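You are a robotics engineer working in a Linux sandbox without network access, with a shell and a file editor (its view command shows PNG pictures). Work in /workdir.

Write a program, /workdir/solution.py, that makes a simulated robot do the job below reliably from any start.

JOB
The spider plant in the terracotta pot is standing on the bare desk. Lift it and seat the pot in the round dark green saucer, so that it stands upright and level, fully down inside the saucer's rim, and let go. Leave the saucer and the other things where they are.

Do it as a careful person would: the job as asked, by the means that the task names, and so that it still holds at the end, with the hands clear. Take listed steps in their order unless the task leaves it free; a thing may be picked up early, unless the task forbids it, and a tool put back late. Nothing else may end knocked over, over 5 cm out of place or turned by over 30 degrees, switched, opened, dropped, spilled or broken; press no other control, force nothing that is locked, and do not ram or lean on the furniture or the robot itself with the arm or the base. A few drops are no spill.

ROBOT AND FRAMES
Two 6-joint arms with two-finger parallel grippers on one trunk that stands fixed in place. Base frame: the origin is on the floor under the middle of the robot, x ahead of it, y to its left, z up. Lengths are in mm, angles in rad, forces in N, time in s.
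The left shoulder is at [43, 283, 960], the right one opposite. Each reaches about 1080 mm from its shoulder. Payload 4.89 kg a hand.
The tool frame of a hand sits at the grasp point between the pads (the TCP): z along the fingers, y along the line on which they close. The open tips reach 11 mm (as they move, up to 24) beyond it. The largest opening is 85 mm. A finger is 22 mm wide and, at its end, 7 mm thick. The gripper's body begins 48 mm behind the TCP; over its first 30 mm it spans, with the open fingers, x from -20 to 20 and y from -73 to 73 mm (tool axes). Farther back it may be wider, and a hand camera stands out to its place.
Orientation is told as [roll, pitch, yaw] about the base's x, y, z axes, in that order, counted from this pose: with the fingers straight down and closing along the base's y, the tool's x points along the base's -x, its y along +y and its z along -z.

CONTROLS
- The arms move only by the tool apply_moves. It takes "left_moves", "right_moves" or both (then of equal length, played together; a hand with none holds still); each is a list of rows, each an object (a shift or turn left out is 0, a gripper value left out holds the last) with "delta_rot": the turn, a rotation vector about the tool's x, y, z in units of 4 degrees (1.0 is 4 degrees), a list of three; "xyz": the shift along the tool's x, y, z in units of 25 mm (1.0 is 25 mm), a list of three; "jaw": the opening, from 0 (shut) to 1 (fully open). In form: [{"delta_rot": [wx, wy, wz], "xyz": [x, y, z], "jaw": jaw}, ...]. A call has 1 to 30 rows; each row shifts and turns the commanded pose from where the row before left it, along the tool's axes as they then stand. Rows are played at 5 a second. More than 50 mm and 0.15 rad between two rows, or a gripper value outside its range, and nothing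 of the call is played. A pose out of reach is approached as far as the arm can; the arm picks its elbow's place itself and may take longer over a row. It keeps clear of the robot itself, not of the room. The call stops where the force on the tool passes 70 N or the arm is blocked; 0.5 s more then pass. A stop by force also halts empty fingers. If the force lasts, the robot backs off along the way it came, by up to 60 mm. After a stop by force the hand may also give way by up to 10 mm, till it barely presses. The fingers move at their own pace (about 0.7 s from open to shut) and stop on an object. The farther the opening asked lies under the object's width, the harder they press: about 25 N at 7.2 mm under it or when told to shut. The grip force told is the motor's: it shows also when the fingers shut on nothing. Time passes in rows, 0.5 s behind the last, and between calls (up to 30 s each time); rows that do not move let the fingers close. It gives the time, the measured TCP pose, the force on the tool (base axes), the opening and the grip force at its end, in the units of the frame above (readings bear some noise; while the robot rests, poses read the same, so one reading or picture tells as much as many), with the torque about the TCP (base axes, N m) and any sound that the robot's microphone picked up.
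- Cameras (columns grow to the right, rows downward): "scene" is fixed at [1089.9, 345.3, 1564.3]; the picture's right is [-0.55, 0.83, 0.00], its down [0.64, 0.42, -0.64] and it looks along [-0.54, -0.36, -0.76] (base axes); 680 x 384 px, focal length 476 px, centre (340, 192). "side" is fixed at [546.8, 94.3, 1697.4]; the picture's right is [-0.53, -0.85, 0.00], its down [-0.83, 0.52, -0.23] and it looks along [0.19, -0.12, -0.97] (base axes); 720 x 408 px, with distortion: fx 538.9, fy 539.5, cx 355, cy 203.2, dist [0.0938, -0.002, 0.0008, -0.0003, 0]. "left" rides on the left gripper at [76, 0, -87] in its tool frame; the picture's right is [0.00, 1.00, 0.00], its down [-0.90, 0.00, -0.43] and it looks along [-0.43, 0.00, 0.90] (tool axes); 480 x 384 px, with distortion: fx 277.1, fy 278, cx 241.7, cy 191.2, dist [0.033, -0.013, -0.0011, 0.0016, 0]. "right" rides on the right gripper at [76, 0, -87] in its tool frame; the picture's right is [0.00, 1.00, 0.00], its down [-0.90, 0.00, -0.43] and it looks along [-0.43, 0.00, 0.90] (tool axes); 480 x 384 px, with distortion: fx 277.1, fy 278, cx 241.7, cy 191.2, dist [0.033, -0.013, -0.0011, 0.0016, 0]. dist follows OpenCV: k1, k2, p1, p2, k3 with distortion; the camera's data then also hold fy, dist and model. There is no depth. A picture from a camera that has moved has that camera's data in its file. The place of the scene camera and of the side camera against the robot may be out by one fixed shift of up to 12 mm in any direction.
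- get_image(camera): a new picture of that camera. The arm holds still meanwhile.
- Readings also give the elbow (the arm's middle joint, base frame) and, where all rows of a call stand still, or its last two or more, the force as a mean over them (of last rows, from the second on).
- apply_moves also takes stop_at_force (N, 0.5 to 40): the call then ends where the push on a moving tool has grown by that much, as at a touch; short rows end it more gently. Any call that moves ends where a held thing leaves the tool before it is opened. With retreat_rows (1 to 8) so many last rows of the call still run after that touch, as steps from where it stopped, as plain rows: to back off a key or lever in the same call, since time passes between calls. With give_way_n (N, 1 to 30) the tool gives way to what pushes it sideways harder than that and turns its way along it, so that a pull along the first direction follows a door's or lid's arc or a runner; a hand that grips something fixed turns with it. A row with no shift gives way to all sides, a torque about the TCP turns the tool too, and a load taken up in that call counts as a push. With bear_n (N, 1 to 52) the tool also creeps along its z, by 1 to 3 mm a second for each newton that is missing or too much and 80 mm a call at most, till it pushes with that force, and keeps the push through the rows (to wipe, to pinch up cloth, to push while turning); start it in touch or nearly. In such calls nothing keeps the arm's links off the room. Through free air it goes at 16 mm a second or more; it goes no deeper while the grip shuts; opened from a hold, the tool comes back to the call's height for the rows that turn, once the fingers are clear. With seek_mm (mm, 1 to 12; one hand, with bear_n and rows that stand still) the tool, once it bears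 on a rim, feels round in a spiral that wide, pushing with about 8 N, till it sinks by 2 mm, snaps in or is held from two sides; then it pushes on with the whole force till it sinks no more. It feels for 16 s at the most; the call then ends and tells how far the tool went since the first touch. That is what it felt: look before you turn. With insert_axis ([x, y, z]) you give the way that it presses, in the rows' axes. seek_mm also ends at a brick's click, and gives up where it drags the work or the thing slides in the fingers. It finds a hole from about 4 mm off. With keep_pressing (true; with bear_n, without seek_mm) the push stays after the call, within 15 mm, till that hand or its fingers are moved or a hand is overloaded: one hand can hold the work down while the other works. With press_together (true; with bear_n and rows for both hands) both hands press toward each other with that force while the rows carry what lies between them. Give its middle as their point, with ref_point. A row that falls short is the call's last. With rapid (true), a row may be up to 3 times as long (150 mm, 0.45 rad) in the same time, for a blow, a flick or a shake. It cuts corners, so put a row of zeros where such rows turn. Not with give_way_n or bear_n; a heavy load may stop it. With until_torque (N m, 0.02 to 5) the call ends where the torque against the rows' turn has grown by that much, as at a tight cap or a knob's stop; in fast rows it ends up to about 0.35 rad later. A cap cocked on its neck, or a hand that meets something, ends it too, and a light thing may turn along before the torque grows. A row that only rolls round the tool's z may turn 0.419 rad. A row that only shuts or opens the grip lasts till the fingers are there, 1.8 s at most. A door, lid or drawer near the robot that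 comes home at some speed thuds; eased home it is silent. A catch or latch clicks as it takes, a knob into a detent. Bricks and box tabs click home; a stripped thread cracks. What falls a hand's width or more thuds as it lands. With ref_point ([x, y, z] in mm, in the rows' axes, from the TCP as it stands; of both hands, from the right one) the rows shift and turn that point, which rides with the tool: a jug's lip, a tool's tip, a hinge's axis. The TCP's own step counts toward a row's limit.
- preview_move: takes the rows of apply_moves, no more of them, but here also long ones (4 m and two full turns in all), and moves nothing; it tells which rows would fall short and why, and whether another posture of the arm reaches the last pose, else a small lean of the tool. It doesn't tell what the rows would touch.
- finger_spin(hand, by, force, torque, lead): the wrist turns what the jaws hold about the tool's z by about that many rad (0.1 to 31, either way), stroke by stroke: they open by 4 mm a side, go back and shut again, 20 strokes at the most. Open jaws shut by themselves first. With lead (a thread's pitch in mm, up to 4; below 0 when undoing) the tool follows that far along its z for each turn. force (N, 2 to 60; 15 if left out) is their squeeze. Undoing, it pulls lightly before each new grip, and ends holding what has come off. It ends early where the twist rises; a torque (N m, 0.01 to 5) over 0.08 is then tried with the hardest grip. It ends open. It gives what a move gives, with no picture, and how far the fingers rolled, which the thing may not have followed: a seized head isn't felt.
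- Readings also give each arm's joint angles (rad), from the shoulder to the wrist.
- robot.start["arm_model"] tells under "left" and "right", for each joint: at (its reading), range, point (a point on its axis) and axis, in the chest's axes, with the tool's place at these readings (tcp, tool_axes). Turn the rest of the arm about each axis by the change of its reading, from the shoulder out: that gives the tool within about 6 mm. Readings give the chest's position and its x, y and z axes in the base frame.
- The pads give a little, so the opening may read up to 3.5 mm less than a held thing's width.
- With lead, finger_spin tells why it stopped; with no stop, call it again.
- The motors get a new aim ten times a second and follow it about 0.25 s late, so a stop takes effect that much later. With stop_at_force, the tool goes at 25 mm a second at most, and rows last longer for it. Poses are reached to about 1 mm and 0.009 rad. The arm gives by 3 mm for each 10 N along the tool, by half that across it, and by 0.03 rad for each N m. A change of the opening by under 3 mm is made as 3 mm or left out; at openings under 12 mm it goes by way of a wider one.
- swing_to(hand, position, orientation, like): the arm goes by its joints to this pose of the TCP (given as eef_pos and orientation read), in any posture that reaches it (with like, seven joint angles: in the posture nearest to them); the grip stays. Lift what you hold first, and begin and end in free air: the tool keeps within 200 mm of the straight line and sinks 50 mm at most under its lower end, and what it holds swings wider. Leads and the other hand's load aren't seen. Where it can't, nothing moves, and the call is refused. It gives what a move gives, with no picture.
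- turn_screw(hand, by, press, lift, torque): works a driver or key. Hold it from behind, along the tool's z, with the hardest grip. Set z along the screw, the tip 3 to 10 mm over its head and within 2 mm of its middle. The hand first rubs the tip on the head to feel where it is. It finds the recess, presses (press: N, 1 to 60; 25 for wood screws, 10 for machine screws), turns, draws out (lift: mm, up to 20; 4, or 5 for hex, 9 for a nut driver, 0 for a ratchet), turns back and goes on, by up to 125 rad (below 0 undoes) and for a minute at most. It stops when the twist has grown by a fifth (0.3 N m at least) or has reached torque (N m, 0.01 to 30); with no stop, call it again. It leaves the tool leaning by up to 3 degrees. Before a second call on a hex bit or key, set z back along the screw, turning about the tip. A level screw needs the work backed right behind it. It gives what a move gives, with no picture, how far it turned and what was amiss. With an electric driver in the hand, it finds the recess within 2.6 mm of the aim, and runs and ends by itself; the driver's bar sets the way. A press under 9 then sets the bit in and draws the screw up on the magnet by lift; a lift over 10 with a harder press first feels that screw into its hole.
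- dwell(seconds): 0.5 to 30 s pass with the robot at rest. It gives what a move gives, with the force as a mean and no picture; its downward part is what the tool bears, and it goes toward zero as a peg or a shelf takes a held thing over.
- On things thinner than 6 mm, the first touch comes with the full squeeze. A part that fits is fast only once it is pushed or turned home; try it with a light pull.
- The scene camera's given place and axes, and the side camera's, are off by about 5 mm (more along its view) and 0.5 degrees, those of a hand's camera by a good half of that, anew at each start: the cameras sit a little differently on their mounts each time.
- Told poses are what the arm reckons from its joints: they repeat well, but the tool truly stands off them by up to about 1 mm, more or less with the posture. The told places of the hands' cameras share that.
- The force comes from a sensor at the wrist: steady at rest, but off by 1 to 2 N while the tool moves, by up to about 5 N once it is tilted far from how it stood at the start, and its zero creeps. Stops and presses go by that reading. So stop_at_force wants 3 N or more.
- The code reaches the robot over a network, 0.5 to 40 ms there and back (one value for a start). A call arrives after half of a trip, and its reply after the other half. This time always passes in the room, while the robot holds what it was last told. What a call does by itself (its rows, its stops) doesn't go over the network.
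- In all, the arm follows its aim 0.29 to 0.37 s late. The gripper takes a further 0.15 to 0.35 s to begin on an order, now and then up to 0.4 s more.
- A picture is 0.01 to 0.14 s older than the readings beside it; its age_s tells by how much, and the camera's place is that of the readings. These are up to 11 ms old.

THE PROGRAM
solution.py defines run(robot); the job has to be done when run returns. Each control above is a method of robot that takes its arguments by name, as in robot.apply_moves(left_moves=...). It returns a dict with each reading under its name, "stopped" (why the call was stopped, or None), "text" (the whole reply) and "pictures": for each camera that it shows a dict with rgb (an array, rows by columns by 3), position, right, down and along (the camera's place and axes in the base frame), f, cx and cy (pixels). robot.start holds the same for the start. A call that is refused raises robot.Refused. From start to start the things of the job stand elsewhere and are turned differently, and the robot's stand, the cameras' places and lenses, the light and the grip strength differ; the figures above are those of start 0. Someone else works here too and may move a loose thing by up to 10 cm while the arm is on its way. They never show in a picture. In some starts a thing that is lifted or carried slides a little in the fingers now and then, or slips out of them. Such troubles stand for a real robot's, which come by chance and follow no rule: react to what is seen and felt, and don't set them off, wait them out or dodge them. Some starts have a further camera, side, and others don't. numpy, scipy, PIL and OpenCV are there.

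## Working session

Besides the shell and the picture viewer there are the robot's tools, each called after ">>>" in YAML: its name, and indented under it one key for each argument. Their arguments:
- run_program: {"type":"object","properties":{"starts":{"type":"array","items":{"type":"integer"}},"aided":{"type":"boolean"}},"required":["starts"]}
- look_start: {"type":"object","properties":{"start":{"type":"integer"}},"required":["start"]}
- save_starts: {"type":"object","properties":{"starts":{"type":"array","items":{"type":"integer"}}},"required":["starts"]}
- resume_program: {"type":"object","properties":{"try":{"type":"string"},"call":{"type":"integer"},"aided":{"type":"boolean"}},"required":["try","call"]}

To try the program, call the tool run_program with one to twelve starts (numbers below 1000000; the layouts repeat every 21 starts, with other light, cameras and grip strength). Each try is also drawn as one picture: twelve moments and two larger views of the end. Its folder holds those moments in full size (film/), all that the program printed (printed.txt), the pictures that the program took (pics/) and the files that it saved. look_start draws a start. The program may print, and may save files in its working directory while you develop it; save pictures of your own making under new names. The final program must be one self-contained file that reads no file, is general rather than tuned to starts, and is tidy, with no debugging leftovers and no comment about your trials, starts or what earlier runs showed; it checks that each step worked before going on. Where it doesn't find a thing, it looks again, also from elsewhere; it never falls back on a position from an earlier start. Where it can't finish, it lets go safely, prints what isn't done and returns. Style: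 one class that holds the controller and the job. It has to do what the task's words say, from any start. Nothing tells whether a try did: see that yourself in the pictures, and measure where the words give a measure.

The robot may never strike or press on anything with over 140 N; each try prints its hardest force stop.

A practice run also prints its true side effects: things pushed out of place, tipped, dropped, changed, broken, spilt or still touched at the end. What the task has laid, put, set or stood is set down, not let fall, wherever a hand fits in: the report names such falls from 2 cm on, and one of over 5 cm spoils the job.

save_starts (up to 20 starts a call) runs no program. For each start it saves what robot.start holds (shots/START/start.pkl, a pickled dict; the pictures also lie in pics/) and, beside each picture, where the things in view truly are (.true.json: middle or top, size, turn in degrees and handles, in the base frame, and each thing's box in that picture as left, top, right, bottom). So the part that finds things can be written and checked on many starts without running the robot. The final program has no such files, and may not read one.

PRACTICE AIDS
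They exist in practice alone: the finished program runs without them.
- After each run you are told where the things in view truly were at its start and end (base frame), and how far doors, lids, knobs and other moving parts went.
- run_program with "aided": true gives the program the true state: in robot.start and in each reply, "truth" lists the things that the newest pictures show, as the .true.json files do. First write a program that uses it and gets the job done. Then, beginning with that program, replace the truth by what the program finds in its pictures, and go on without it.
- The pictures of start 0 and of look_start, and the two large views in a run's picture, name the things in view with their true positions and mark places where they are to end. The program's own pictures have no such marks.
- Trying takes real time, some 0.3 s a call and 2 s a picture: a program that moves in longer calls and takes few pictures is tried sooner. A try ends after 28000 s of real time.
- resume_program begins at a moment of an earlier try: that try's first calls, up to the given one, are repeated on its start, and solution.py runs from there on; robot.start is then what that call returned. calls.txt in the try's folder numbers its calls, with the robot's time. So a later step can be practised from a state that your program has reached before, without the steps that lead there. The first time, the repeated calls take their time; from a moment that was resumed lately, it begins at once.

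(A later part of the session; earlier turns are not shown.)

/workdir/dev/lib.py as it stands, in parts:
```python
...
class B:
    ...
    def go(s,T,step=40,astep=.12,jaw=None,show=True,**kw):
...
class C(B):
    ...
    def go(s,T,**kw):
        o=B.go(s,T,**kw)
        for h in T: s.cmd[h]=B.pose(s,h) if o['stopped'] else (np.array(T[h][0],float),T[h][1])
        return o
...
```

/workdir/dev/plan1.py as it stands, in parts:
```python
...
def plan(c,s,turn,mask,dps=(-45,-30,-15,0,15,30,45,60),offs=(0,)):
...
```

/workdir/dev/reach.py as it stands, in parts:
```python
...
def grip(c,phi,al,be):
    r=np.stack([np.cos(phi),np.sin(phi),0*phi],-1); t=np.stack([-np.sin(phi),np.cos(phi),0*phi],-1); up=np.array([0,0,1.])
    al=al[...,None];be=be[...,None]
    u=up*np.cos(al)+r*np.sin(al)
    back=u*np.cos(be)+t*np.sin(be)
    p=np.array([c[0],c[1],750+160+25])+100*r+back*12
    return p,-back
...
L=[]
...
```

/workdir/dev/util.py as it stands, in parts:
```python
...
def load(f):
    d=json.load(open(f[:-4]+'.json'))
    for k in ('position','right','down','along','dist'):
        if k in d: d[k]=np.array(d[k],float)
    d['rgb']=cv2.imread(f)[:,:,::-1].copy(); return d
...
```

View /workdir/dev/z.jpg

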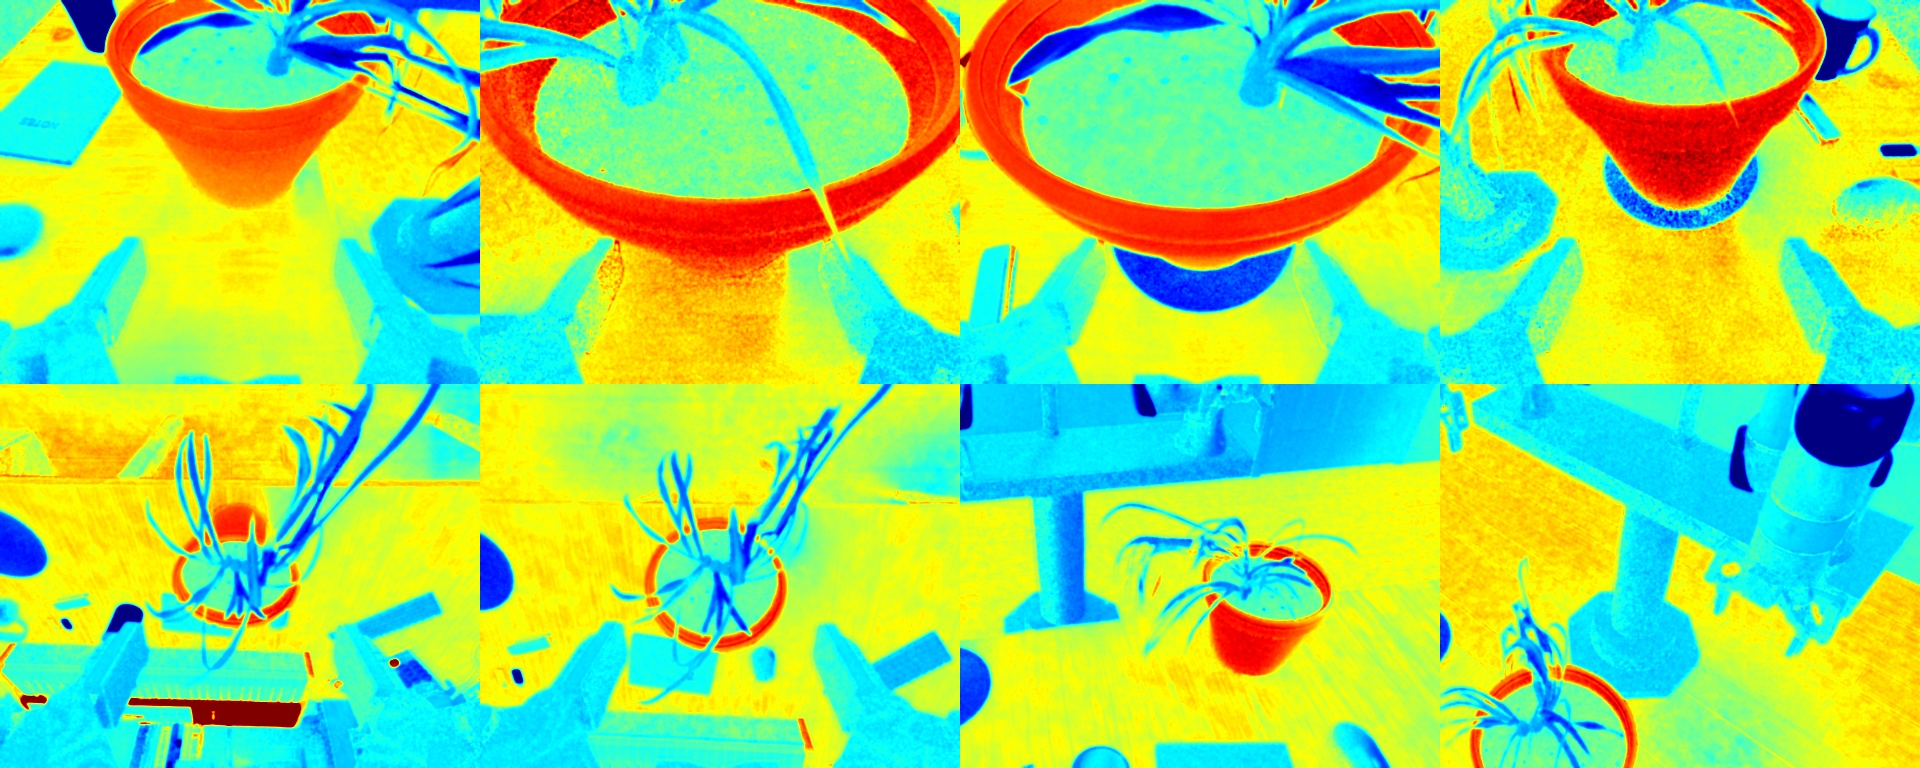

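```bash
cd /workdir/dev; cat > sol.py <<'E'
"""Lift the potted spider plant and seat it in its saucer.

The pot is too wide for one gripper and too heavy to be pinched by its rim, so
both hands cup it, fingers spread, from opposite sides just under the rim.
Lengths are in mm, forces in N and angles in rad unless a comment says degrees.
"""
import itertools

import cv2
import numpy as np
from scipy import ndimage
from scipy.interpolate import CubicSpline
from scipy.spatial.transform import Rotation

HANDS = ("left", "right")
SIDE = {"left": 1.0, "right": -1.0}
UP = np.array([0.0, 0.0, 1.0])
FINGERS_DOWN = np.diag([-1.0, 1.0, -1.0])

# The arm, and how far the finger tips reach beyond the TCP at each opening.
ARM_BASE = np.array([60.0, 420.0, 960.0])
UPPER_ARM, FOREARM, ARM_OFFSET = 425.0, 392.0, 134.0
WRIST_LINKS = (127.0, 100.0, 242.0)
TIP_REACH = {85: 11.0, 45: 21.0}

# The things. Heights count from the underside of each.
DESK_Z = 750.0
POT_FOOT_RADIUS, POT_TAPER, POT_RIM_RADIUS, POT_HEIGHT = 65.0, 0.28, 106.5, 174.0
SAUCER_FLOOR, SAUCER_RIM = 4.5, 19.0

# Round colour edges: radius, height, side (outward is 1) on which the thing's
# own colour lies, and the side and slope from which a camera sees the edge.
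POT_EDGES = ((97.5, 174.0, 1, 1, 0.0), (97.5, 147.0, 1, -1, 0.0),
             (107.0, 173.0, -1, -1, 0.0), (66.0, 0.0, -1, 1, 0.45))
SAUCER_EDGES = ((97.5, 17.0, -1, 1, -50.0),)

# The midline of each leaf in the pot's own frame.
LEAVES = (
    ((-39, 30, 186), (-128, 83, 223), (-216, 149, 215), (-275, 205, 164), (-312, 250, 90)),
    ((-53, 31, 179), (-141, 77, 187), (-212, 131, 156), (-249, 172, 91), (-264, 201, 0)),
    ((-55, 28, 174), (-124, 63, 177), (-178, 82, 140), (-205, 85, 70), (-206, 74, 0)),
    ((-33, 44, 179), (-114, 98, 180), (-181, 129, 143), (-218, 143, 83), (-215, 140, 0)),
    ((-29, 35, 187), (-44, 67, 216), (-72, 98, 225), (-101, 115, 209), (-131, 120, 171)),
    ((-33, 23, 186), (-68, 30, 238), (-110, 44, 225), (-128, 47, 168), (-137, 38, 118)),
    ((-33, 22, 188), (-48, 24, 245), (-71, 26, 272), (-100, 26, 245), (-120, 24, 190)),
    ((-25, 22, 190), (-3, 14, 258), (13, -18, 314), (15, -41, 305), (10, -49, 219)),
    ((-21, 23, 185), (5, 18, 236), (38, -11, 280), (64, -48, 302), (86, -90, 305)),
    ((-38, -29, 189), (-32, -46, 226), (-35, -73, 256), (-40, -100, 265), (-44, -123, 250)),
    ((-33, -28, 182), (-23, -41, 208), (-10, -61, 231), (3, -83, 239), (20, -108, 229)),
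    ((-35, -30, 178), (-28, -33, 198), (-8, -56, 207), (13, -84, 199), (32, -113, 176)),
    ((-58, -36, 180), (-82, -65, 196), (-104, -95, 192), (-121, -116, 170), (-136, -131, 131)),
    ((-58, -25, 181), (-112, -29, 185), (-154, -40, 156), (-182, -50, 100), (-195, -52, 10)),
    ((-62, -32, 178), (-104, -47, 190), (-147, -73, 154), (-177, -87, 98), (-197, -76, 30)),
    ((-27, 4, 187), (-13, 10, 201), (9, 9, 207), (31, 6, 204), (56, 3, 191)),
    ((-13, 1, 181), (-8, 1, 191), (10, -5, 194), (41, -13, 188), (83, -18, 174)),
    ((-12, 9, 180), (0, 16, 194), (23, 30, 195), (48, 42, 187), (75, 50, 177)),
    ((-57, -17, 178), (-95, -24, 182), (-125, -32, 160), (-145, -38, 115), (-153, -41, 60)),
    ((-39, 25, 178), (-95, 50, 185), (-145, 75, 155), (-178, 90, 95), (-191, 97, 22)),
)
FIELD_CORNER, FIELD_CELL, FIELD_SHAPE = np.array([-440.0, -260.0, -20.0]), 4.0, (165, 160, 110)

# The job.
HOLD_HEIGHT = 140.0
STAND_OFF = 16.0
TRAVEL_Z = 1140.0
CARRY_HEIGHT = 34.0
SQUEEZE = 36.0
SEATED_WITHIN = 13.0
SWINGS = np.radians(np.arange(-45, 46, 15))
ATTEMPTS = 6


class PlantSeater:
    """Controls both arms and does the job."""

    def __init__(self, robot):
        self.robot = robot
        self.now = robot.start
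        self.fixed_cameras = [c for c in robot.start["pictures"] if c not in HANDS]
        self.aim = {hand: self.pose(hand) for hand in HANDS}
        self.leaves = np.concatenate(
            [CubicSpline(np.arange(5), leaf)(np.linspace(0, 4, 60)) for leaf in LEAVES])
        self.leaf_field = self.build_leaf_field()
        self.grips = self.build_grips()
        self.pot = self.turn = self.saucer = None
        self.hold = self.zero = self.weight = None

    # ------------------------------------------------------------ geometry

    @staticmethod
    def unit(vector):
        return vector / np.linalg.norm(vector, axis=-1, keepdims=True)

    @staticmethod
    def heading(angle):
        return np.stack([np.cos(angle), np.sin(angle), np.zeros_like(angle)], -1)

    @staticmethod
    def spin(angle):
        return Rotation.from_rotvec(np.multiply.outer(angle, UP)).as_matrix()

    @staticmethod
    def gap(a, b):
        """Horizontal distance between two points."""
        return float(np.hypot(*(a - b)[:2]))

    def arm(self, hand, tcp, along):
        """The arm that points its fingers along a line: the reach it has to
        spare, its last but one joint's axis and points on its outer links."""
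        side = SIDE[hand]
        base = ARM_BASE * [1.0, side, 1.0]
        wrist = tcp - WRIST_LINKS[2] * along - base
        spread = np.maximum(np.hypot(wrist[..., 0], wrist[..., 1]), ARM_OFFSET + 1)
        azimuth = np.arctan2(wrist[..., 1], wrist[..., 0]) + side * np.arcsin(ARM_OFFSET / spread)
        ahead, across = self.heading(azimuth), self.heading(azimuth + np.pi / 2)
        axis = self.unit(np.cross(along, across))
        inner = wrist - WRIST_LINKS[1] * axis
        outer = inner + side * WRIST_LINKS[0] * across
        out = (inner * ahead).sum(-1)
        length = np.hypot(out, inner[..., 2])
        bend = np.arccos(np.clip(
            (FOREARM ** 2 + length ** 2 - UPPER_ARM ** 2) / (2 * FOREARM * length), -1, 1))
        slope = (np.arctan2(inner[..., 2], out) - bend)[..., None]
        forearm = outer - 130.0 * (np.cos(slope) * ahead + np.sin(slope) * UP)
        links = np.stack([inner, (inner + outer) / 2, outer, forearm], -2) + base
        return UPPER_ARM + FOREARM - length, axis, links

    @staticmethod
    def wrist_roll(rot, axis):
        return np.arctan2((rot[..., 1] * axis).sum(-1), -(rot[..., 0] * axis).sum(-1))

    def within_reach(self, hand, tcp, rot):
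        """The pose, drawn toward the shoulder as far as the arm needs."""
        inward = self.unit((ARM_BASE * [1.0, SIDE[hand], 1.0] - tcp) * [1.0, 1.0, 0.0])
        for _ in range(60):
            if self.arm(hand, tcp, rot[:, 2])[0] > 12.0:
                break
            tcp = tcp + 5.0 * inward
        return tcp, rot

    # -------------------------------------------------------------- vision

    def prepare(self, picture):
        """Adds colour maps to a picture, all relative to the wood in it."""
        level = np.log(cv2.GaussianBlur(picture["rgb"].astype(np.float32), (0, 0), 0.8) + 8)
        red, yellow = level[..., 0] - level[..., 1], level[..., 1] - level[..., 2]
        wood = (red > 0.17) & (red < 0.38) & (yellow > 0.25)
        if wood.mean() < 0.02:
            wood[:] = True
        red, yellow = red - np.median(red[wood]), yellow - np.median(yellow[wood])
        return dict(picture, red=red,
                    clay=np.clip((red - 0.03) / 0.06, 0, 1),
                    green=np.clip((0.32 * yellow - 0.68 * red - 0.10) / 0.07, 0, 1))

    def snap(self, cameras):
        return [self.prepare(self.robot.get_image(camera=camera)["pictures"][camera])
                for camera in cameras]

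    @staticmethod
    def sample(picture, image, points):
        """Values of an image at points of the base frame, NaN out of view."""
        axes = np.array([picture["right"], picture["down"], picture["along"]])
        local = ((points - picture["position"]) @ axes.T).astype(np.float32)
        depth = np.maximum(local[..., 2], 1e-3)
        x, y = np.clip(local[..., 0] / depth, -3, 3), np.clip(local[..., 1] / depth, -3, 3)
        k1, k2, p1, p2, k3 = picture.get("dist", np.zeros(5))
        r2 = np.minimum(x * x + y * y, 2.0)
        gain = 1 + r2 * (k1 + r2 * (k2 + r2 * k3))
        column = picture["f"] * (x * gain + 2 * p1 * x * y + p2 * (r2 + 2 * x * x))
        row = picture.get("fy", picture["f"]) * (y * gain + p1 * (r2 + 2 * y * y) + 2 * p2 * x * y)
        return ndimage.map_coordinates(image, [row + picture["cy"], column + picture["cx"]],
                                       order=1, cval=np.nan)

    def evidence(self, pictures, thing, centres, width):
        """How many full circles of the thing's edges the pictures show at each centre."""
        edges, colour, sign = (POT_EDGES, "clay", 1) if thing == "pot" else (SAUCER_EDGES, "green", -1)
        outward = self.heading(np.linspace(0, 2 * np.pi, 36 if width > 5 else 90, endpoint=False))
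        total = np.zeros(len(centres))
        for picture, (radius, height, own, seen, slope) in itertools.product(pictures, edges):
            ring = centres[:, None] + radius * outward + height * UP
            sight = picture["position"] - ring
            visible = seen * ((sight * outward).sum(-1) - slope * sight[..., 2]) > 0
            contrast = sign * (self.sample(picture, picture["red"], ring + own * width * outward)
                               - self.sample(picture, picture["red"], ring - own * width * outward))
            depth = 6.0 if thing == "pot" else 14.0
            match = self.sample(picture, picture[colour], ring + own * depth * outward)
            total += np.nan_to_num(visible * match * np.clip((contrast - 0.04) / 0.2, 0, 1)).mean(1)
        return total

    def locate(self, pictures, thing, near, span):
        """The thing's best place within a span of a point, and the evidence for it."""
        span = np.broadcast_to(span, 2)
        for (dx, dy), step, width in ((span, 7.0, 7.0), ((12.0, 12.0), 1.5, 3.0)):
            centres = near + np.array(list(itertools.product(
                np.arange(-dx, dx + 1, step), np.arange(-dy, dy + 1, step), [0.0])))
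            score = self.evidence(pictures, thing, centres, width)
            near = centres[score.argmax()]
            if width > 5:
                found = score.max()
        return centres[score >= 0.95 * score.max()].mean(0), found

    def measure_turn(self, pictures, pot):
        """The plant's turn that lays its leaves on green, and how well they fit."""
        turns = np.radians(np.arange(-180.0, 180.0))
        leaves = self.leaves[np.hypot(*self.leaves[:, :2].T) > 60.0][::3]
        points = pot + leaves @ self.spin(turns).transpose(0, 2, 1)
        fit = np.zeros(len(turns))
        for picture in pictures:
            green = cv2.GaussianBlur(picture["green"], (0, 0), 1.5)
            thin = green - cv2.morphologyEx(green, cv2.MORPH_OPEN, np.ones((31, 31)))
            fit += np.nan_to_num(self.sample(picture, thin, points)).mean(1) / len(pictures)
        fit = ndimage.gaussian_filter1d(fit, 1.5, mode="wrap")
        return turns[fit.argmax()], fit.max()

    # ------------------------------------------------------------ planning

    def build_leaf_field(self):
        """Distance to the nearest leaf on a grid in the pot's frame."""
        free = np.ones(FIELD_SHAPE, bool)
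        free[tuple(np.rint((self.leaves - FIELD_CORNER) / FIELD_CELL).astype(int).T)] = False
        return ndimage.distance_transform_edt(free, sampling=FIELD_CELL).astype(np.float32)

    def leaf_distance(self, points):
        cells = np.rint((points - FIELD_CORNER) / FIELD_CELL).astype(int)
        cells = np.clip(cells, 0, np.array(FIELD_SHAPE) - 1)
        return self.leaf_field[cells[..., 0], cells[..., 1], cells[..., 2]]

    @staticmethod
    def hand_balls(opening):
        """Balls (x, y, z, radius) that cover a hand; the first four are the finger ends."""
        tip, finger, link = TIP_REACH[opening], opening / 2 + 3, 37 + opening / 5
        pairs = [(finger, tip - 9, 11), (finger, tip - 24, 11), (finger + 3, tip - 40, 15),
                 (link, -45, 19), (link, -68, 19), (20, -66, 19)]
        balls = [(0, side * y, z, radius) for y, z, radius in pairs for side in (1, -1)]
        balls += [(0, 0, -100, 38), (0, 0, -135, 38), (0, 0, -190, 45), (0, 0, -242, 50),
                  (48, 0, -108, 20), (78, 0, -105, 22), (-33, 0, -115, 23)]
        return np.array(balls, float)

    def shape_grip(self, pitch, slant, opening):
        """The pose that sets both finger tips on the pot's wall at azimuth 0,
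        and half the angle that they span."""
        along = -(np.cos(pitch) * self.heading(slant) + np.sin(pitch) * UP)
        across = self.unit(np.cross(along, [1.0, 0.0, -POT_TAPER]))
        rot = np.column_stack([np.cross(across, along), across, along])
        height = HOLD_HEIGHT - opening / 2 * abs(across[2])
        radius = POT_FOOT_RADIUS + POT_TAPER * height
        half = np.arcsin(opening / 2 * abs(across[1]) / radius)
        touch = np.array([radius * np.cos(half), 0.0, height])
        return touch - rot @ [11.0, 0.0, TIP_REACH[opening]], rot, half

    def build_grips(self):
        """All the ways for one hand to come to the pot and bear on it, each
        with a cost, as arrays by azimuth and kind in the pot's frame."""
        azimuths = np.radians(np.arange(0.0, 360.0, 4.0))
        spins = self.spin(azimuths)
        kinds = []
        for pitch, slant, opening, back in itertools.product(
                (15, 25, 35, 45), range(-45, 46, 15), TIP_REACH, (35.0, 75.0, 130.0)):
            tcp, rot, half = self.shape_grip(np.radians(pitch), np.radians(slant), opening)
            balls = self.hand_balls(opening)
            centres, radii = tcp + balls[:, :3] @ rot.T, balls[:, 3]
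            spread = np.hypot(centres[:, 0], centres[:, 1])
            wall = np.minimum(POT_FOOT_RADIUS + POT_TAPER * centres[:, 2], POT_RIM_RADIUS)
            room = np.hypot(np.maximum(spread - wall, 0), np.maximum(centres[:, 2] - POT_HEIGHT, 0))
            if (room - radii)[4:].min() < 5.0:
                continue
            near = np.array([STAND_OFF, 0.0, 0.0])
            far = near - back * rot[:, 2]
            way = np.concatenate([[np.zeros(3)], np.linspace(near, far, int(back / 15) + 1),
                                  far + np.outer(np.arange(20.0, 220.0, 20.0), UP)])
            swept = (centres + way[:, None]).reshape(-1, 3) @ spins.transpose(0, 2, 1)
            clear = (self.leaf_distance(swept) - np.tile(radii, len(way))).min(1)
            lowest = (centres[:, 2] - radii)[spread + radii > 150.0].min()
            cost = (0.3 * np.maximum(24 - clear, 0) + 2 * np.maximum(11 - clear, 0)
                    + 0.05 * (abs(slant) + abs(pitch - 30) + 85 - opening)
                    + 0.01 * abs(back - 75) + 0.08 * max(100 - lowest, 0))
            same = np.ones(len(azimuths))
            kinds.append(dict(tcp=spins @ tcp, rot=spins @ rot, near=spins @ near, far=spins @ far,
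                              azimuth=azimuths, half=half * same, opening=opening * same, cost=cost,
                              clear=clear, kind=np.outer(same,[pitch,slant,opening,back])))
        return {key: np.stack([kind[key] for kind in kinds], 1) for key in kinds[0]}

    def strain(self, hand, grip, pot, turn, resting):
        """What it costs the arm to bear on a pot that stands so; at a resting
        pot, the hand also has to come or go."""
        spin = self.spin(turn)
        rot = spin @ grip["rot"]
        ways = [(0.0, 0.0)] + [(grip["far"], 8.0), (grip["far"] + 120.0 * UP, 25.0)] * resting
        cost = 0.0
        for shift, grace in ways:
            spare, axis, links = self.arm(hand, pot + (grip["tcp"] + shift) @ spin.T, rot[..., 2])
            clear = self.leaf_distance((links - pot) @ spin).min(-1) - 50.0
            cost = np.maximum(cost, (
                0.15 * np.maximum(45 - grace - spare, 0) + 3 * np.maximum(14 - grace - spare, 0)
                + 0.2 * np.maximum(30 - clear, 0) + 2 * np.maximum(10 - clear, 0)
                + np.maximum(DESK_Z + 110 - links[..., 2].min(-1), 0)
                + 300 * np.maximum(abs(self.wrist_roll(rot, axis)) - 2.75, 0)))
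        return cost

    def carry_strain(self, hand, grip, swing):
        """The worst strain on the way to the saucer, the pot turning by swing."""
        return np.max([
            self.strain(hand, grip, self.pot + part * (self.saucer - self.pot) + 20.0 * UP,
                        self.turn + part * swing, part == 1.0)
            for part in (0.33, 0.67, 1.0)], axis=0)

    def swing_cost(self, swing):
        """Turning costs a little, and more if it takes the long leaves over the desk."""
        trailing = self.unit(np.array(LEAVES[0][-1]) * [1.0, 1.0, 0.0])
        before, after = (np.arccos(-(self.spin(t) @ trailing)[0]) for t in (self.turn, self.turn + swing))
        return 3.5 * abs(swing) + 10.0 * max(after - max(before, 1.0), 0.0)

    def plan_hold(self):
        """Chooses the pair of grips that best serves from the pot's place to the saucer."""
        grips, rows = self.grips, np.arange(len(self.grips["cost"]))
        first = {hand: self.strain(hand, grips, self.pot, self.turn, True) for hand in HANDS}
        plans = []
        for swing in SWINGS:
            costs = [grips["cost"] + np.maximum(first[hand], self.carry_strain(hand, grips, swing))
                     for hand in HANDS]
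            left, right = ({key: value[rows, cost.argmin(1)]
                            for key, value in dict(grips, cost=cost).items()} for cost in costs)
            askew = abs((left["azimuth"][:, None] - right["azimuth"]) % (2 * np.pi) - np.pi)
            askew /= left["half"][:, None] + right["half"]
            total = left["cost"][:, None] + right["cost"] + 8 * askew + 100 * np.maximum(askew - 0.55, 0)
            i, j = np.unravel_index(total.argmin(), total.shape)
            plans.append((total[i, j] + self.swing_cost(swing),
                          {"left": {key: value[i] for key, value in left.items()},
                           "right": {key: value[j] for key, value in right.items()}}, swing))
        return min(plans, key=lambda plan: plan[0])

    # ---------------------------------------------------------- controller

    def pose(self, hand):
        rot = Rotation.from_euler("xyz", self.now[hand + "_orientation"]).as_matrix()
        return np.array(self.now[hand + "_eef_pos"], float), rot @ FINGERS_DOWN
E
cat > t_plan.py <<'E'
import sys,time,pickle,numpy as np,types
from sol import *
from reach import L
r=types.SimpleNamespace(start=pickle.load(open('../shots/0/start.pkl','rb')))
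t=time.time();S=PlantSeater(r);print(time.time()-t,S.grips['cost'].shape)
def desc(S,c,h,sw):
    o='%.1f sw%d '%(c,np.degrees(sw).round())
    for k,g in h.items():
        sp=[S.arm(k,p+S.spin(t)@g['tcp'],S.spin(t)@g['rot'][:,2])[0] for p,t in((S.pot,S.turn),(S.saucer,S.turn+sw))]
        o+='| az%d %s cl%d sp%d,%d c%.1f '%(np.degrees(g['azimuth']+S.turn)%360,g['kind'].astype(int).tolist(),g['clear'],*sp,g['cost'])
    return o
if __name__=='__main__':
  for i in (list(map(int,sys.argv[1:])) or range(21)):
    c,s,yaw=L[i];S.pot=np.array([c[0],c[1],750.]);S.saucer=np.array([s[0],s[1],750.]);S.turn=np.radians(yaw+90)
    t=time.time();print(i,int(yaw+90),desc(S,*S.plan_hold()))
  print(time.time()-t)
E
python3 t_plan.py
```

```text
0.6412196159362793 (90, 66)
0 0 1.9 sw0 | az84 [25, 0, 85, 35] cl39 sp67,133 c0.7 | az264 [25, 15, 85, 75] cl28 sp50,137 c1.3 
1 0 1.1 sw0 | az100 [25, 0, 85, 75] cl25 sp212,298 c0.2 | az280 [25, 0, 85, 75] cl22 sp53,188 c0.8 
2 11 1.5 sw0 | az87 [25, 0, 85, 75] cl29 sp126,125 c0.2 | az267 [25, 15, 85, 75] cl28 sp70,93 c1.3 
3 -8 2.3 sw0 | az92 [25, 0, 85, 75] cl25 sp108,164 c0.2 | az272 [25, 0, 85, 75] cl22 sp36,148 c2.1 
4 0 6.1 sw0 | az92 [25, 15, 85, 75] cl43 sp146,48 c1.3 | az268 [25, -30, 45, 75] cl23 sp77,239 c3.9 
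5 0 1.5 sw0 | az100 [25, 0, 85, 75] cl25 sp212,121 c0.2 | az280 [25, 0, 85, 35] cl22 sp52,93 c1.2 
6 16 5.2 sw0 | az96 [25, 0, 85, 75] cl35 sp206,48 c0.2 | az276 [35, -15, 45, 75] cl17 sp148,156 c4.9 
7 45 8.5 sw-30 | az125 [25, 15, 85, 75] cl37 sp426,47 c1.3 | az305 [35, -15, 45, 75] cl17 sp76,155 c5.4 
8 0 1.9 sw0 | az84 [25, 0, 85, 35] cl39 sp67,79 c0.7 | az264 [25, 15, 85, 75] cl28 sp50,123 c1.3 
9 18 3.5 sw0 | az94 [25, 0, 85, 75] cl29 sp205,83 c0.2 | az274 [35, 0, 45, 75] cl20 sp133,108 c3.3 
10 21 2.5 sw-15 | az97 [25, 0, 85, 75] cl29 sp240,106 c0.2 | az277 [25, 15, 85, 75] cl28 sp53,166 c1.3 
11 35 5.2 sw-15 | az115 [25, 0, 85, 75] cl35 sp324,172 c0.2 | az295 [25, -15, 45, 75] cl20 sp76,193 c4.0 
12 -2 4.3 sw0 | az98 [25, 0, 85, 75] cl25 sp153,54 c0.2 | az282 [25, -15, 85, 35] cl18 sp52,82 c3.4 
13 74 32.3 sw0 | az90 [25, 0, 85, 75] cl20 sp136,63 c1.3 | az270 [25, 0, 85, 75] cl0 sp84,124 c31.0 
14 2 4.1 sw0 | az90 [35, 0, 85, 75] cl34 sp104,118 c0.2 | az270 [25, -30, 45, 75] cl23 sp91,295 c3.9 
15 37 22.1 sw-30 | az129 [25, 30, 45, 75] cl38 sp381,15 c8.0 | az301 [25, -30, 45, 75] cl18 sp20,178 c9.2 
16 0 1.1 sw0 | az100 [25, 0, 85, 75] cl25 sp227,279 c0.2 | az280 [25, 0, 85, 75] cl22 sp73,187 c0.8 
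17 0 3.0 sw0 | az76 [25, 15, 85, 35] cl33 sp60,66 c1.7 | az256 [25, 15, 85, 75] cl28 sp58,120 c1.3 
18 88 38.2 sw0 | az83 [35, 0, 85, 35] cl22 sp78,129 c1.4 | az263 [25, 0, 45, 75] cl-2 sp53,216 c36.9 
19 80 32.3 sw0 | az96 [25, 0, 85, 75] cl20 sp256,102 c1.3 | az276 [25, 0, 85, 75] cl0 sp148,124 c31.0 
20 0 1.5 sw0 | az100 [25, 0, 85, 75] cl25 sp295,110 c0.2 | az280 [25, 0, 85, 35] cl22 sp141,88 c1.2 
0.2924535274505615
```

```bash
cd /workdir/dev; cat > t2.py <<'E'
from t_plan import *
for w in (85,45):
  for th in (15,25,35,45,55):
    o=[]
    for ga in (0,15,30,45):
        tcp,rot,half=S.shape_grip(np.radians(th),np.radians(ga),w); b=S.hand_balls(w); c=tcp+b[:,:3]@rot.T
        sp=np.hypot(c[:,0],c[:,1]);wall=np.minimum(65+.28*c[:,2],106.5);room=np.hypot(np.maximum(sp-wall,0),np.maximum(c[:,2]-174,0))-b[:,3]
        k=room[4:].argmin()+4; o.append('%4d(b%d) f%d'%(room[k],k,room[2:4].min()))
    print(w,th,o)
g=S.grips
for a in range(152//4,240//4):
    cl=g['clear'][a]; k=np.argsort(-cl); o=[];seen=set()
    for j in k:
        key=tuple(g['kind'][a,j].astype(int).tolist()[:3])
        if key not in seen and len(o)<3: seen.add(key);o.append((key,int(cl[j])))
    print(a*4,o)
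E
python3 t2.py
```

```text
0.5120563507080078 (90, 66)
85 15 ['  18(b4) f6', '  12(b4) f2', '   7(b4) f-2', '   1(b4) f-6']
85 25 ['  14(b4) f3', '   9(b4) f0', '   3(b4) f-4', '  -2(b4) f-9']
85 35 ['   9(b4) f0', '   4(b4) f-3', '   0(b4) f-7', '  -7(b4) f-11']
85 45 ['   4(b4) f-3', '   0(b4) f-6', '  -4(b4) f-10', ' -10(b4) f-11']
85 55 ['  -1(b4) f-7', '  -3(b5) f-10', '  -7(b4) f-11', '  -9(b4) f-11']
45 15 ['  18(b4) f7', '  15(b4) f4', '  10(b4) f0', '   4(b4) f-4']
45 25 ['  14(b4) f4', '  11(b5) f1', '   6(b4) f-2', '   0(b4) f-6']
45 35 ['   9(b4) f0', '   6(b4) f-2', '   2(b4) f-5', '  -3(b4) f-9']
45 45 ['   4(b4) f-3', '   1(b4) f-5', '  -2(b4) f-8', '  -7(b4) f-11']
45 55 ['  -1(b4) f-7', '  -3(b5) f-9', '  -6(b5) f-11', ' -10(b5) f-11']
152 [((15, 30, 45), -10), ((15, 15, 45), -10), ((25, 15, 45), -10)]
156 [((35, 15, 45), -9), ((25, 15, 45), -10), ((25, 30, 45), -10)]
160 [((25, 30, 45), -6), ((15, 30, 45), -7), ((25, 0, 45), -10)]
164 [((25, 30, 45), -7), ((15, 30, 45), -7), ((25, 0, 85), -7)]
168 [((15, 15, 45), -6), ((25, 15, 45), -7), ((35, 0, 85), -9)]
172 [((15, 0, 45), -11), ((35, 0, 45), -11), ((15, 15, 45), -12)]
176 [((35, 0, 45), -2), ((25, 0, 45), -2), ((15, 0, 45), -5)]
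180 [((15, 0, 45), -5), ((25, 0, 45), -6), ((35, -15, 45), -7)]
184 [((15, -15, 45), -3), ((25, -15, 45), -4), ((35, -15, 45), -8)]
188 [((35, 0, 45), -3), ((15, -30, 45), -4), ((25, -30, 45), -4)]
192 [((35, 0, 85), 0), ((35, -15, 45), -3), ((25, 0, 85), -3)]
196 [((15, 0, 85), 0), ((25, 0, 85), 0), ((15, -15, 45), -1)]
200 [((25, -15, 85), 0), ((25, -30, 45), -3), ((15, 0, 45), -3)]
204 [((35, -15, 45), -3), ((15, -30, 45), -4), ((25, -15, 45), -5)]
208 [((15, -15, 45), -7), ((35, 15, 45), -7), ((15, -30, 45), -8)]
212 [((15, 0, 45), -8), ((25, -30, 45), -9), ((35, 0, 85), -9)]
216 [((15, 15, 45), -2), ((25, 15, 45), -3), ((35, 15, 45), -6)]
220 [((35, 15, 45), -2), ((25, 0, 45), -5), ((15, 0, 45), -6)]
224 [((35, 0, 45), 0), ((25, 0, 45), -4), ((35, 15, 45), -4)]
228 [((35, 0, 45), 0), ((15, 30, 45), -1), ((25, 0, 45), -1)]
232 [((15, 30, 45), 9), ((15, 30, 85), 2), ((25, 30, 45), -2)]
236 [((15, 30, 45), 18), ((15, 30, 85), 10), ((25, 30, 45), 9)]
```

```bash
cd /workdir/dev; sed -i 's/if (room - radii)\[4:\].min() < 5.0:/if (room - radii)[6:].min() < 2.0:/' sol.py; cat > t2.py <<'E'
from t_plan import *
for w in (85,45):
  for th in (15,25,35,45,55):
    o=[]
    for ga in (0,15,30,45,60):
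        tcp,rot,half=S.shape_grip(np.radians(th),np.radians(ga),w); b=S.hand_balls(w); c=tcp+b[:,:3]@rot.T
        sp=np.hypot(c[:,0],c[:,1]);wall=np.minimum(65+.28*c[:,2],106.5);room=np.hypot(np.maximum(sp-wall,0),np.maximum(c[:,2]-174,0))-b[:,3]
        k=room[6:].argmin()+6; o.append('%4d(b%d) lo%d'%(room[k],k,(c[:,2]-b[:,3])[sp+b[:,3]>150].min()))
    print(w,th,o)
g=S.grips
for a in list(range(84//4,148//4))+list(range(228//4,280//4,2)):
    cl=g['clear'][a]; k=np.argsort(-cl); o=[];seen=set()
    for j in k:
        key=tuple(g['kind'][a,j].astype(int).tolist()[:3])
        if key not in seen and len(o)<4: seen.add(key);o.append((key,int(cl[j])))
    print(a*4,o)
E
python3 t2.py; python3 t_plan.py 4 6 7 11 13 15 18 19
```

```text
0.5813188552856445 (90, 156)
85 15 ['  30(b6) lo83', '  24(b6) lo71', '  17(b6) lo73', '   9(b6) lo62', '   0(b6) lo61']
85 25 ['  25(b6) lo106', '  19(b6) lo96', '  12(b6) lo95', '   4(b6) lo81', '  -4(b6) lo82']
85 35 ['  20(b6) lo129', '  15(b6) lo121', '   8(b6) lo115', '   1(b6) lo113', '  -5(b6) lo103']
85 45 ['  15(b6) lo152', '  10(b7) lo146', '   6(b6) lo131', '   1(b6) lo133', '  -4(b10) lo123']
85 55 ['  10(b6) lo174', '   3(b7) lo169', '   0(b7) lo163', '  -3(b7) lo152', ' -10(b11) lo171']
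45 15 ['  43(b6) lo85', '  38(b6) lo82', '  32(b6) lo89', '  23(b6) lo88', '  13(b6) lo82']
45 25 ['  38(b6) lo110', '  34(b6) lo107', '  28(b6) lo111', '  20(b6) lo106', '  12(b6) lo98']
45 35 ['  32(b6) lo135', '  29(b7) lo132', '  24(b7) lo134', '  18(b7) lo123', '  11(b7) lo115']
45 45 ['  27(b6) lo159', '  22(b7) lo157', '  18(b7) lo148', '  12(b7) lo138', '   4(b7) lo147']
45 55 ['  22(b6) lo181', '  16(b7) lo170', '  10(b7) lo160', '   5(b7) lo152', '   0(b7) lo164']
84 [((15, -45, 45), 65), ((15, -30, 45), 64), ((15, 30, 45), 63), ((25, -30, 45), 59)]
88 [((15, 15, 45), 63), ((15, -45, 45), 62), ((15, -30, 45), 60), ((15, -15, 45), 59)]
92 [((15, -45, 45), 60), ((15, 15, 85), 57), ((15, 15, 45), 57), ((15, -30, 45), 57)]
96 [((15, -45, 45), 54), ((15, -30, 45), 53), ((25, -45, 45), 52), ((15, 15, 45), 50)]
100 [((15, -30, 45), 51), ((15, -45, 45), 50), ((25, -45, 45), 48), ((15, -15, 45), 45)]
104 [((15, -45, 45), 46), ((15, -30, 45), 44), ((25, -45, 45), 42), ((15, -15, 45), 41)]
108 [((15, -45, 45), 42), ((15, -30, 45), 38), ((25, -45, 45), 38), ((25, -30, 45), 37)]
112 [((15, -45, 45), 38), ((15, -30, 45), 35), ((25, -45, 45), 34), ((25, -30, 45), 31)]
116 [((15, -45, 45), 33), ((15, -30, 45), 31), ((25, -45, 45), 29), ((15, -45, 85), 26)]
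120 [((15, -45, 45), 29), ((15, -30, 45), 26), ((25, -45, 45), 26), ((15, -45, 85), 24)]
124 [((15, -45, 45), 25), ((15, -45, 85), 21), ((25, -45, 45), 18), ((15, -30, 45), 15)]
128 [((15, -45, 45), 22), ((15, -45, 85), 17), ((25, -45, 45), 8), ((15, -30, 45), 7)]
132 [((15, -45, 45), 13), ((15, -45, 85), 10), ((25, -45, 45), 0), ((15, -30, 85), -1)]
136 [((15, -45, 85), 5), ((15, -45, 45), 4), ((35, -30, 85), -7), ((35, -30, 45), -9)]
140 [((15, -45, 85), 0), ((15, -45, 45), -4), ((25, 45, 45), -9), ((25, -30, 45), -10)]
144 [((45, 30, 45), -8), ((15, -45, 85), -9), ((35, 45, 45), -9), ((35, -30, 45), -10)]
228 [((15, 45, 45), 17), ((15, 45, 85), 11), ((25, 45, 45), 7), ((35, 0, 45), 0)]
236 [((15, 45, 45), 39), ((15, 45, 85), 29), ((25, 45, 45), 27), ((15, 30, 45), 18)]
244 [((15, 45, 45), 49), ((25, 45, 45), 41), ((15, 45, 85), 41), ((15, 30, 45), 41)]
252 [((15, 30, 85), 47), ((15, 30, 45), 46), ((15, 15, 45), 41), ((15, 45, 45), 38)]
260 [((15, 15, 85), 42), ((15, 30, 85), 40), ((15, 30, 45), 38), ((15, 15, 45), 34)]
268 [((15, 15, 85), 38), ((15, 30, 85), 31), ((15, 15, 45), 29), ((15, -30, 45), 26)]
276 [((15, 15, 85), 32), ((25, 15, 85), 26), ((15, 15, 45), 23), ((25, 15, 45), 21)]
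0.48175764083862305 (90, 156)
4 0 5.5 sw0 | az84 [35, 30, 85, 75] cl37 sp156,46 c1.8 | az260 [25, 0, 45, 75] cl22 sp49,135 c2.8 
6 16 4.6 sw-15 | az92 [25, 30, 85, 75] cl38 sp300,41 c2.4 | az272 [25, 15, 85, 75] cl28 sp60,119 c1.3 
7 45 8.5 sw-30 | az125 [25, 15, 85, 75] cl37 sp426,47 c1.3 | az305 [35, -15, 45, 75] cl17 sp76,155 c5.4 
11 35 5.2 sw-15 | az115 [25, 0, 85, 75] cl35 sp324,172 c0.2 | az295 [25, -15, 45, 75] cl20 sp76,193 c4.0 
13 74 31.5 sw0 | az94 [25, 0, 85, 75] cl22 sp164,76 c0.7 | az274 [35, -15, 85, 75] cl0 sp97,189 c30.7 
15 37 18.7 sw-30 | az129 [25, 30, 45, 75] cl38 sp381,15 c8.0 | az309 [25, -45, 45, 75] cl20 sp23,202 c8.8 
18 88 38.2 sw0 | az83 [35, 0, 85, 35] cl22 sp78,129 c1.4 | az263 [25, 0, 45, 75] cl-2 sp53,216 c36.9 
19 80 26.1 sw45 | az36 [15, 45, 45, 75] cl40 sp83,126 c6.9 | az212 [15, -45, 45, 75] cl13 sp143,420 c9.1 
0.6114447116851807
```

```bash
cd /workdir/dev; python3 - <<'E'
s=open('sol.py').read()
s=s.replace("TIP_REACH = {85: 11.0, 45: 21.0}","TIP_REACH = {85: 11.0, 45: 21.0, 0: 24.0}")
s=s.replace("HOLD_HEIGHT = 140.0\n","HAND_FORMS = ((85, 0), (45, 0), (0, 0), (0, 90), (0, -90))\nHOLD_HEIGHT = 140.0\n")
a=s.index("    @staticmethod\n    def hand_balls");b=s.index("    def build_grips")
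s=s[:a]+'''    @staticmethod
    def hand_balls(opening):
        """Balls (x, y, z, radius) that cover the fingers, and those that cover the rest of a hand."""
        tip, finger, link = TIP_REACH[opening], opening / 2 + 4, 37 + opening / 5
        fingers = [(x, finger, tip - back, 6) for x in (-6, 6) for back in (5, 17, 29)]
        fingers += [(0, finger + 9, tip - 44, 15)]
        body = [(0, link, -45, 19), (0, link, -68, 19), (0, 20, -66, 19),
                (0, 0, -100, 38), (0, 0, -135, 38), (0, 0, -190, 45), (0, 0, -242, 50),
                (48, 0, -108, 20), (78, 0, -105, 22), (-33, 0, -115, 23)]
        return [np.unique(np.concatenate([part, np.multiply(part, [1.0, -1.0, 1.0, 1.0])]), axis=0)
                for part in (fingers, body)]

    def shape_grip(self, pitch, slant, opening, roll):
        """The pose that sets both finger tips on the pot's wall at azimuth 0,
        and half the angle that they span."""
        along = -(np.cos(pitch) * self.heading(slant) + np.sin(pitch) * UP)
        across = self.unit(np.cross(along, [1.0, 0.0, -POT_TAPER]))
        rot = np.column_stack([np.cross(across, along), across, along])
        width, corner = (11.0, 7.0) if roll else (max(opening / 2, 7.0), 11.0)
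        height = HOLD_HEIGHT - width * abs(across[2])
        radius = POT_FOOT_RADIUS + POT_TAPER * height
        half = np.arcsin(width * abs(across[1]) / radius)
        touch = np.array([radius * np.cos(half), 0.0, height])
        return touch - rot @ [corner, 0.0, TIP_REACH[opening]], rot @ self.spin(roll), half

'''+s[b:]
s=s.replace('''for pitch, slant, opening, back in itertools.product(
                (15, 25, 35, 45), range(-45, 46, 15), TIP_REACH, (35.0, 75.0, 130.0)):
            tcp, rot, half = self.shape_grip(np.radians(pitch), np.radians(slant), opening)
            balls = self.hand_balls(opening)
''','''for pitch, slant, (opening, roll), back in itertools.product(
                (15, 25, 35), range(-45, 46, 15), HAND_FORMS, (35.0, 75.0, 130.0)):
            tcp, rot, half = self.shape_grip(*np.radians([pitch, slant]), opening, np.radians(roll))
            fingers, body = self.hand_balls(opening)
            balls = np.concatenate([fingers, body])
''').replace("(room - radii)[6:]","(room - radii)[len(fingers):]").replace("[pitch,slant,opening,back]","[pitch,slant,opening,roll,back]").replace("np.arange(0.0, 360.0, 4.0)","np.arange(0.0, 360.0, 3.0)").replace("4.0, (165, 160, 110)","3.0, (220, 210, 140)")
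open('sol.py','w').write(s)
E
python3 t_plan.py
```

```text
1.6899914741516113 (120, 309)
0 0 1.2 sw0 | az96 [25, 0, 85, 0, 75] cl28 sp151,201 c0.2 | az276 [25, 0, 85, 0, 75] cl21 sp47,136 c0.9 
1 0 0.5 sw0 | az99 [25, 0, 85, 0, 75] cl25 sp205,294 c0.2 | az279 [25, 0, 85, 0, 75] cl26 sp58,195 c0.2 
2 11 1.5 sw0 | az86 [25, 0, 85, 0, 75] cl28 sp119,119 c0.2 | az266 [25, 15, 85, 0, 75] cl25 sp76,100 c1.3 
3 -8 1.2 sw0 | az88 [35, 0, 85, 0, 75] cl25 sp95,134 c0.2 | az267 [25, 0, 85, 0, 75] cl21 sp51,176 c0.9 
4 0 4.9 sw15 | az81 [35, 15, 85, 0, 75] cl34 sp77,57 c1.0 | az261 [25, -15, 45, 0, 75] cl25 sp74,109 c3.0 
5 0 0.9 sw0 | az99 [25, 0, 85, 0, 75] cl25 sp205,118 c0.2 | az279 [25, 0, 85, 0, 35] cl25 sp57,99 c0.7 
6 16 4.4 sw0 | az97 [25, 0, 85, 0, 75] cl36 sp213,51 c0.2 | az277 [35, -15, 45, 0, 75] cl20 sp144,150 c4.2 
7 45 7.2 sw-15 | az126 [25, 0, 85, 0, 75] cl36 sp412,63 c0.2 | az306 [25, -30, 0, -90, 75] cl25 sp143,112 c6.0 
8 0 1.2 sw0 | az96 [25, 0, 85, 0, 75] cl28 sp151,120 c0.2 | az276 [25, 0, 85, 0, 75] cl21 sp47,119 c0.9 
9 18 3.2 sw-15 | az93 [35, 15, 85, 0, 75] cl28 sp255,55 c1.0 | az273 [25, 15, 85, 0, 75] cl25 sp69,127 c1.3 
10 21 2.5 sw-15 | az96 [25, 0, 85, 0, 75] cl28 sp233,102 c0.2 | az276 [25, 15, 85, 0, 75] cl25 sp59,172 c1.3 
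11 35 4.2 sw-15 | az116 [25, 0, 85, 0, 75] cl36 sp328,175 c0.2 | az296 [25, -15, 45, 0, 75] cl25 sp69,186 c3.0 
12 -2 3.6 sw0 | az79 [35, 30, 85, 0, 75] cl37 sp175,46 c1.8 | az256 [25, 15, 85, 0, 75] cl26 sp73,93 c1.3 
13 74 8.3 sw15 | az74 [35, 15, 85, 0, 75] cl24 sp128,85 c1.0 | az253 [15, 0, 0, 90, 75] cl19 sp138,99 c6.4 
14 2 3.7 sw0 | az77 [35, 15, 85, 0, 75] cl28 sp101,106 c1.0 | az257 [25, 15, 85, 0, 75] cl25 sp35,166 c2.7 
15 37 16.7 sw-15 | az115 [25, 30, 45, 0, 75] cl50 sp346,16 c7.9 | az294 [35, -30, 0, 90, 75] cl20 sp39,115 c8.0 
16 0 0.5 sw0 | az99 [25, 0, 85, 0, 75] cl25 sp220,275 c0.2 | az279 [25, 0, 85, 0, 75] cl26 sp79,194 c0.2 
17 0 2.3 sw0 | az78 [35, 15, 85, 0, 75] cl31 sp73,67 c1.0 | az258 [25, 15, 85, 0, 75] cl26 sp49,106 c1.3 
18 88 8.1 sw0 | az88 [35, 15, 85, 0, 75] cl24 sp173,203 c1.0 | az268 [25, 0, 0, 90, 75] cl15 sp44,190 c7.1 
19 80 7.4 sw0 | az80 [35, 15, 85, 0, 75] cl24 sp237,77 c1.0 | az260 [15, 0, 0, 90, 75] cl19 sp208,194 c6.4 
20 0 0.9 sw0 | az99 [25, 0, 85, 0, 75] cl25 sp288,107 c0.2 | az279 [25, 0, 85, 0, 35] cl25 sp146,94 c0.7 
1.8289110660552979
```

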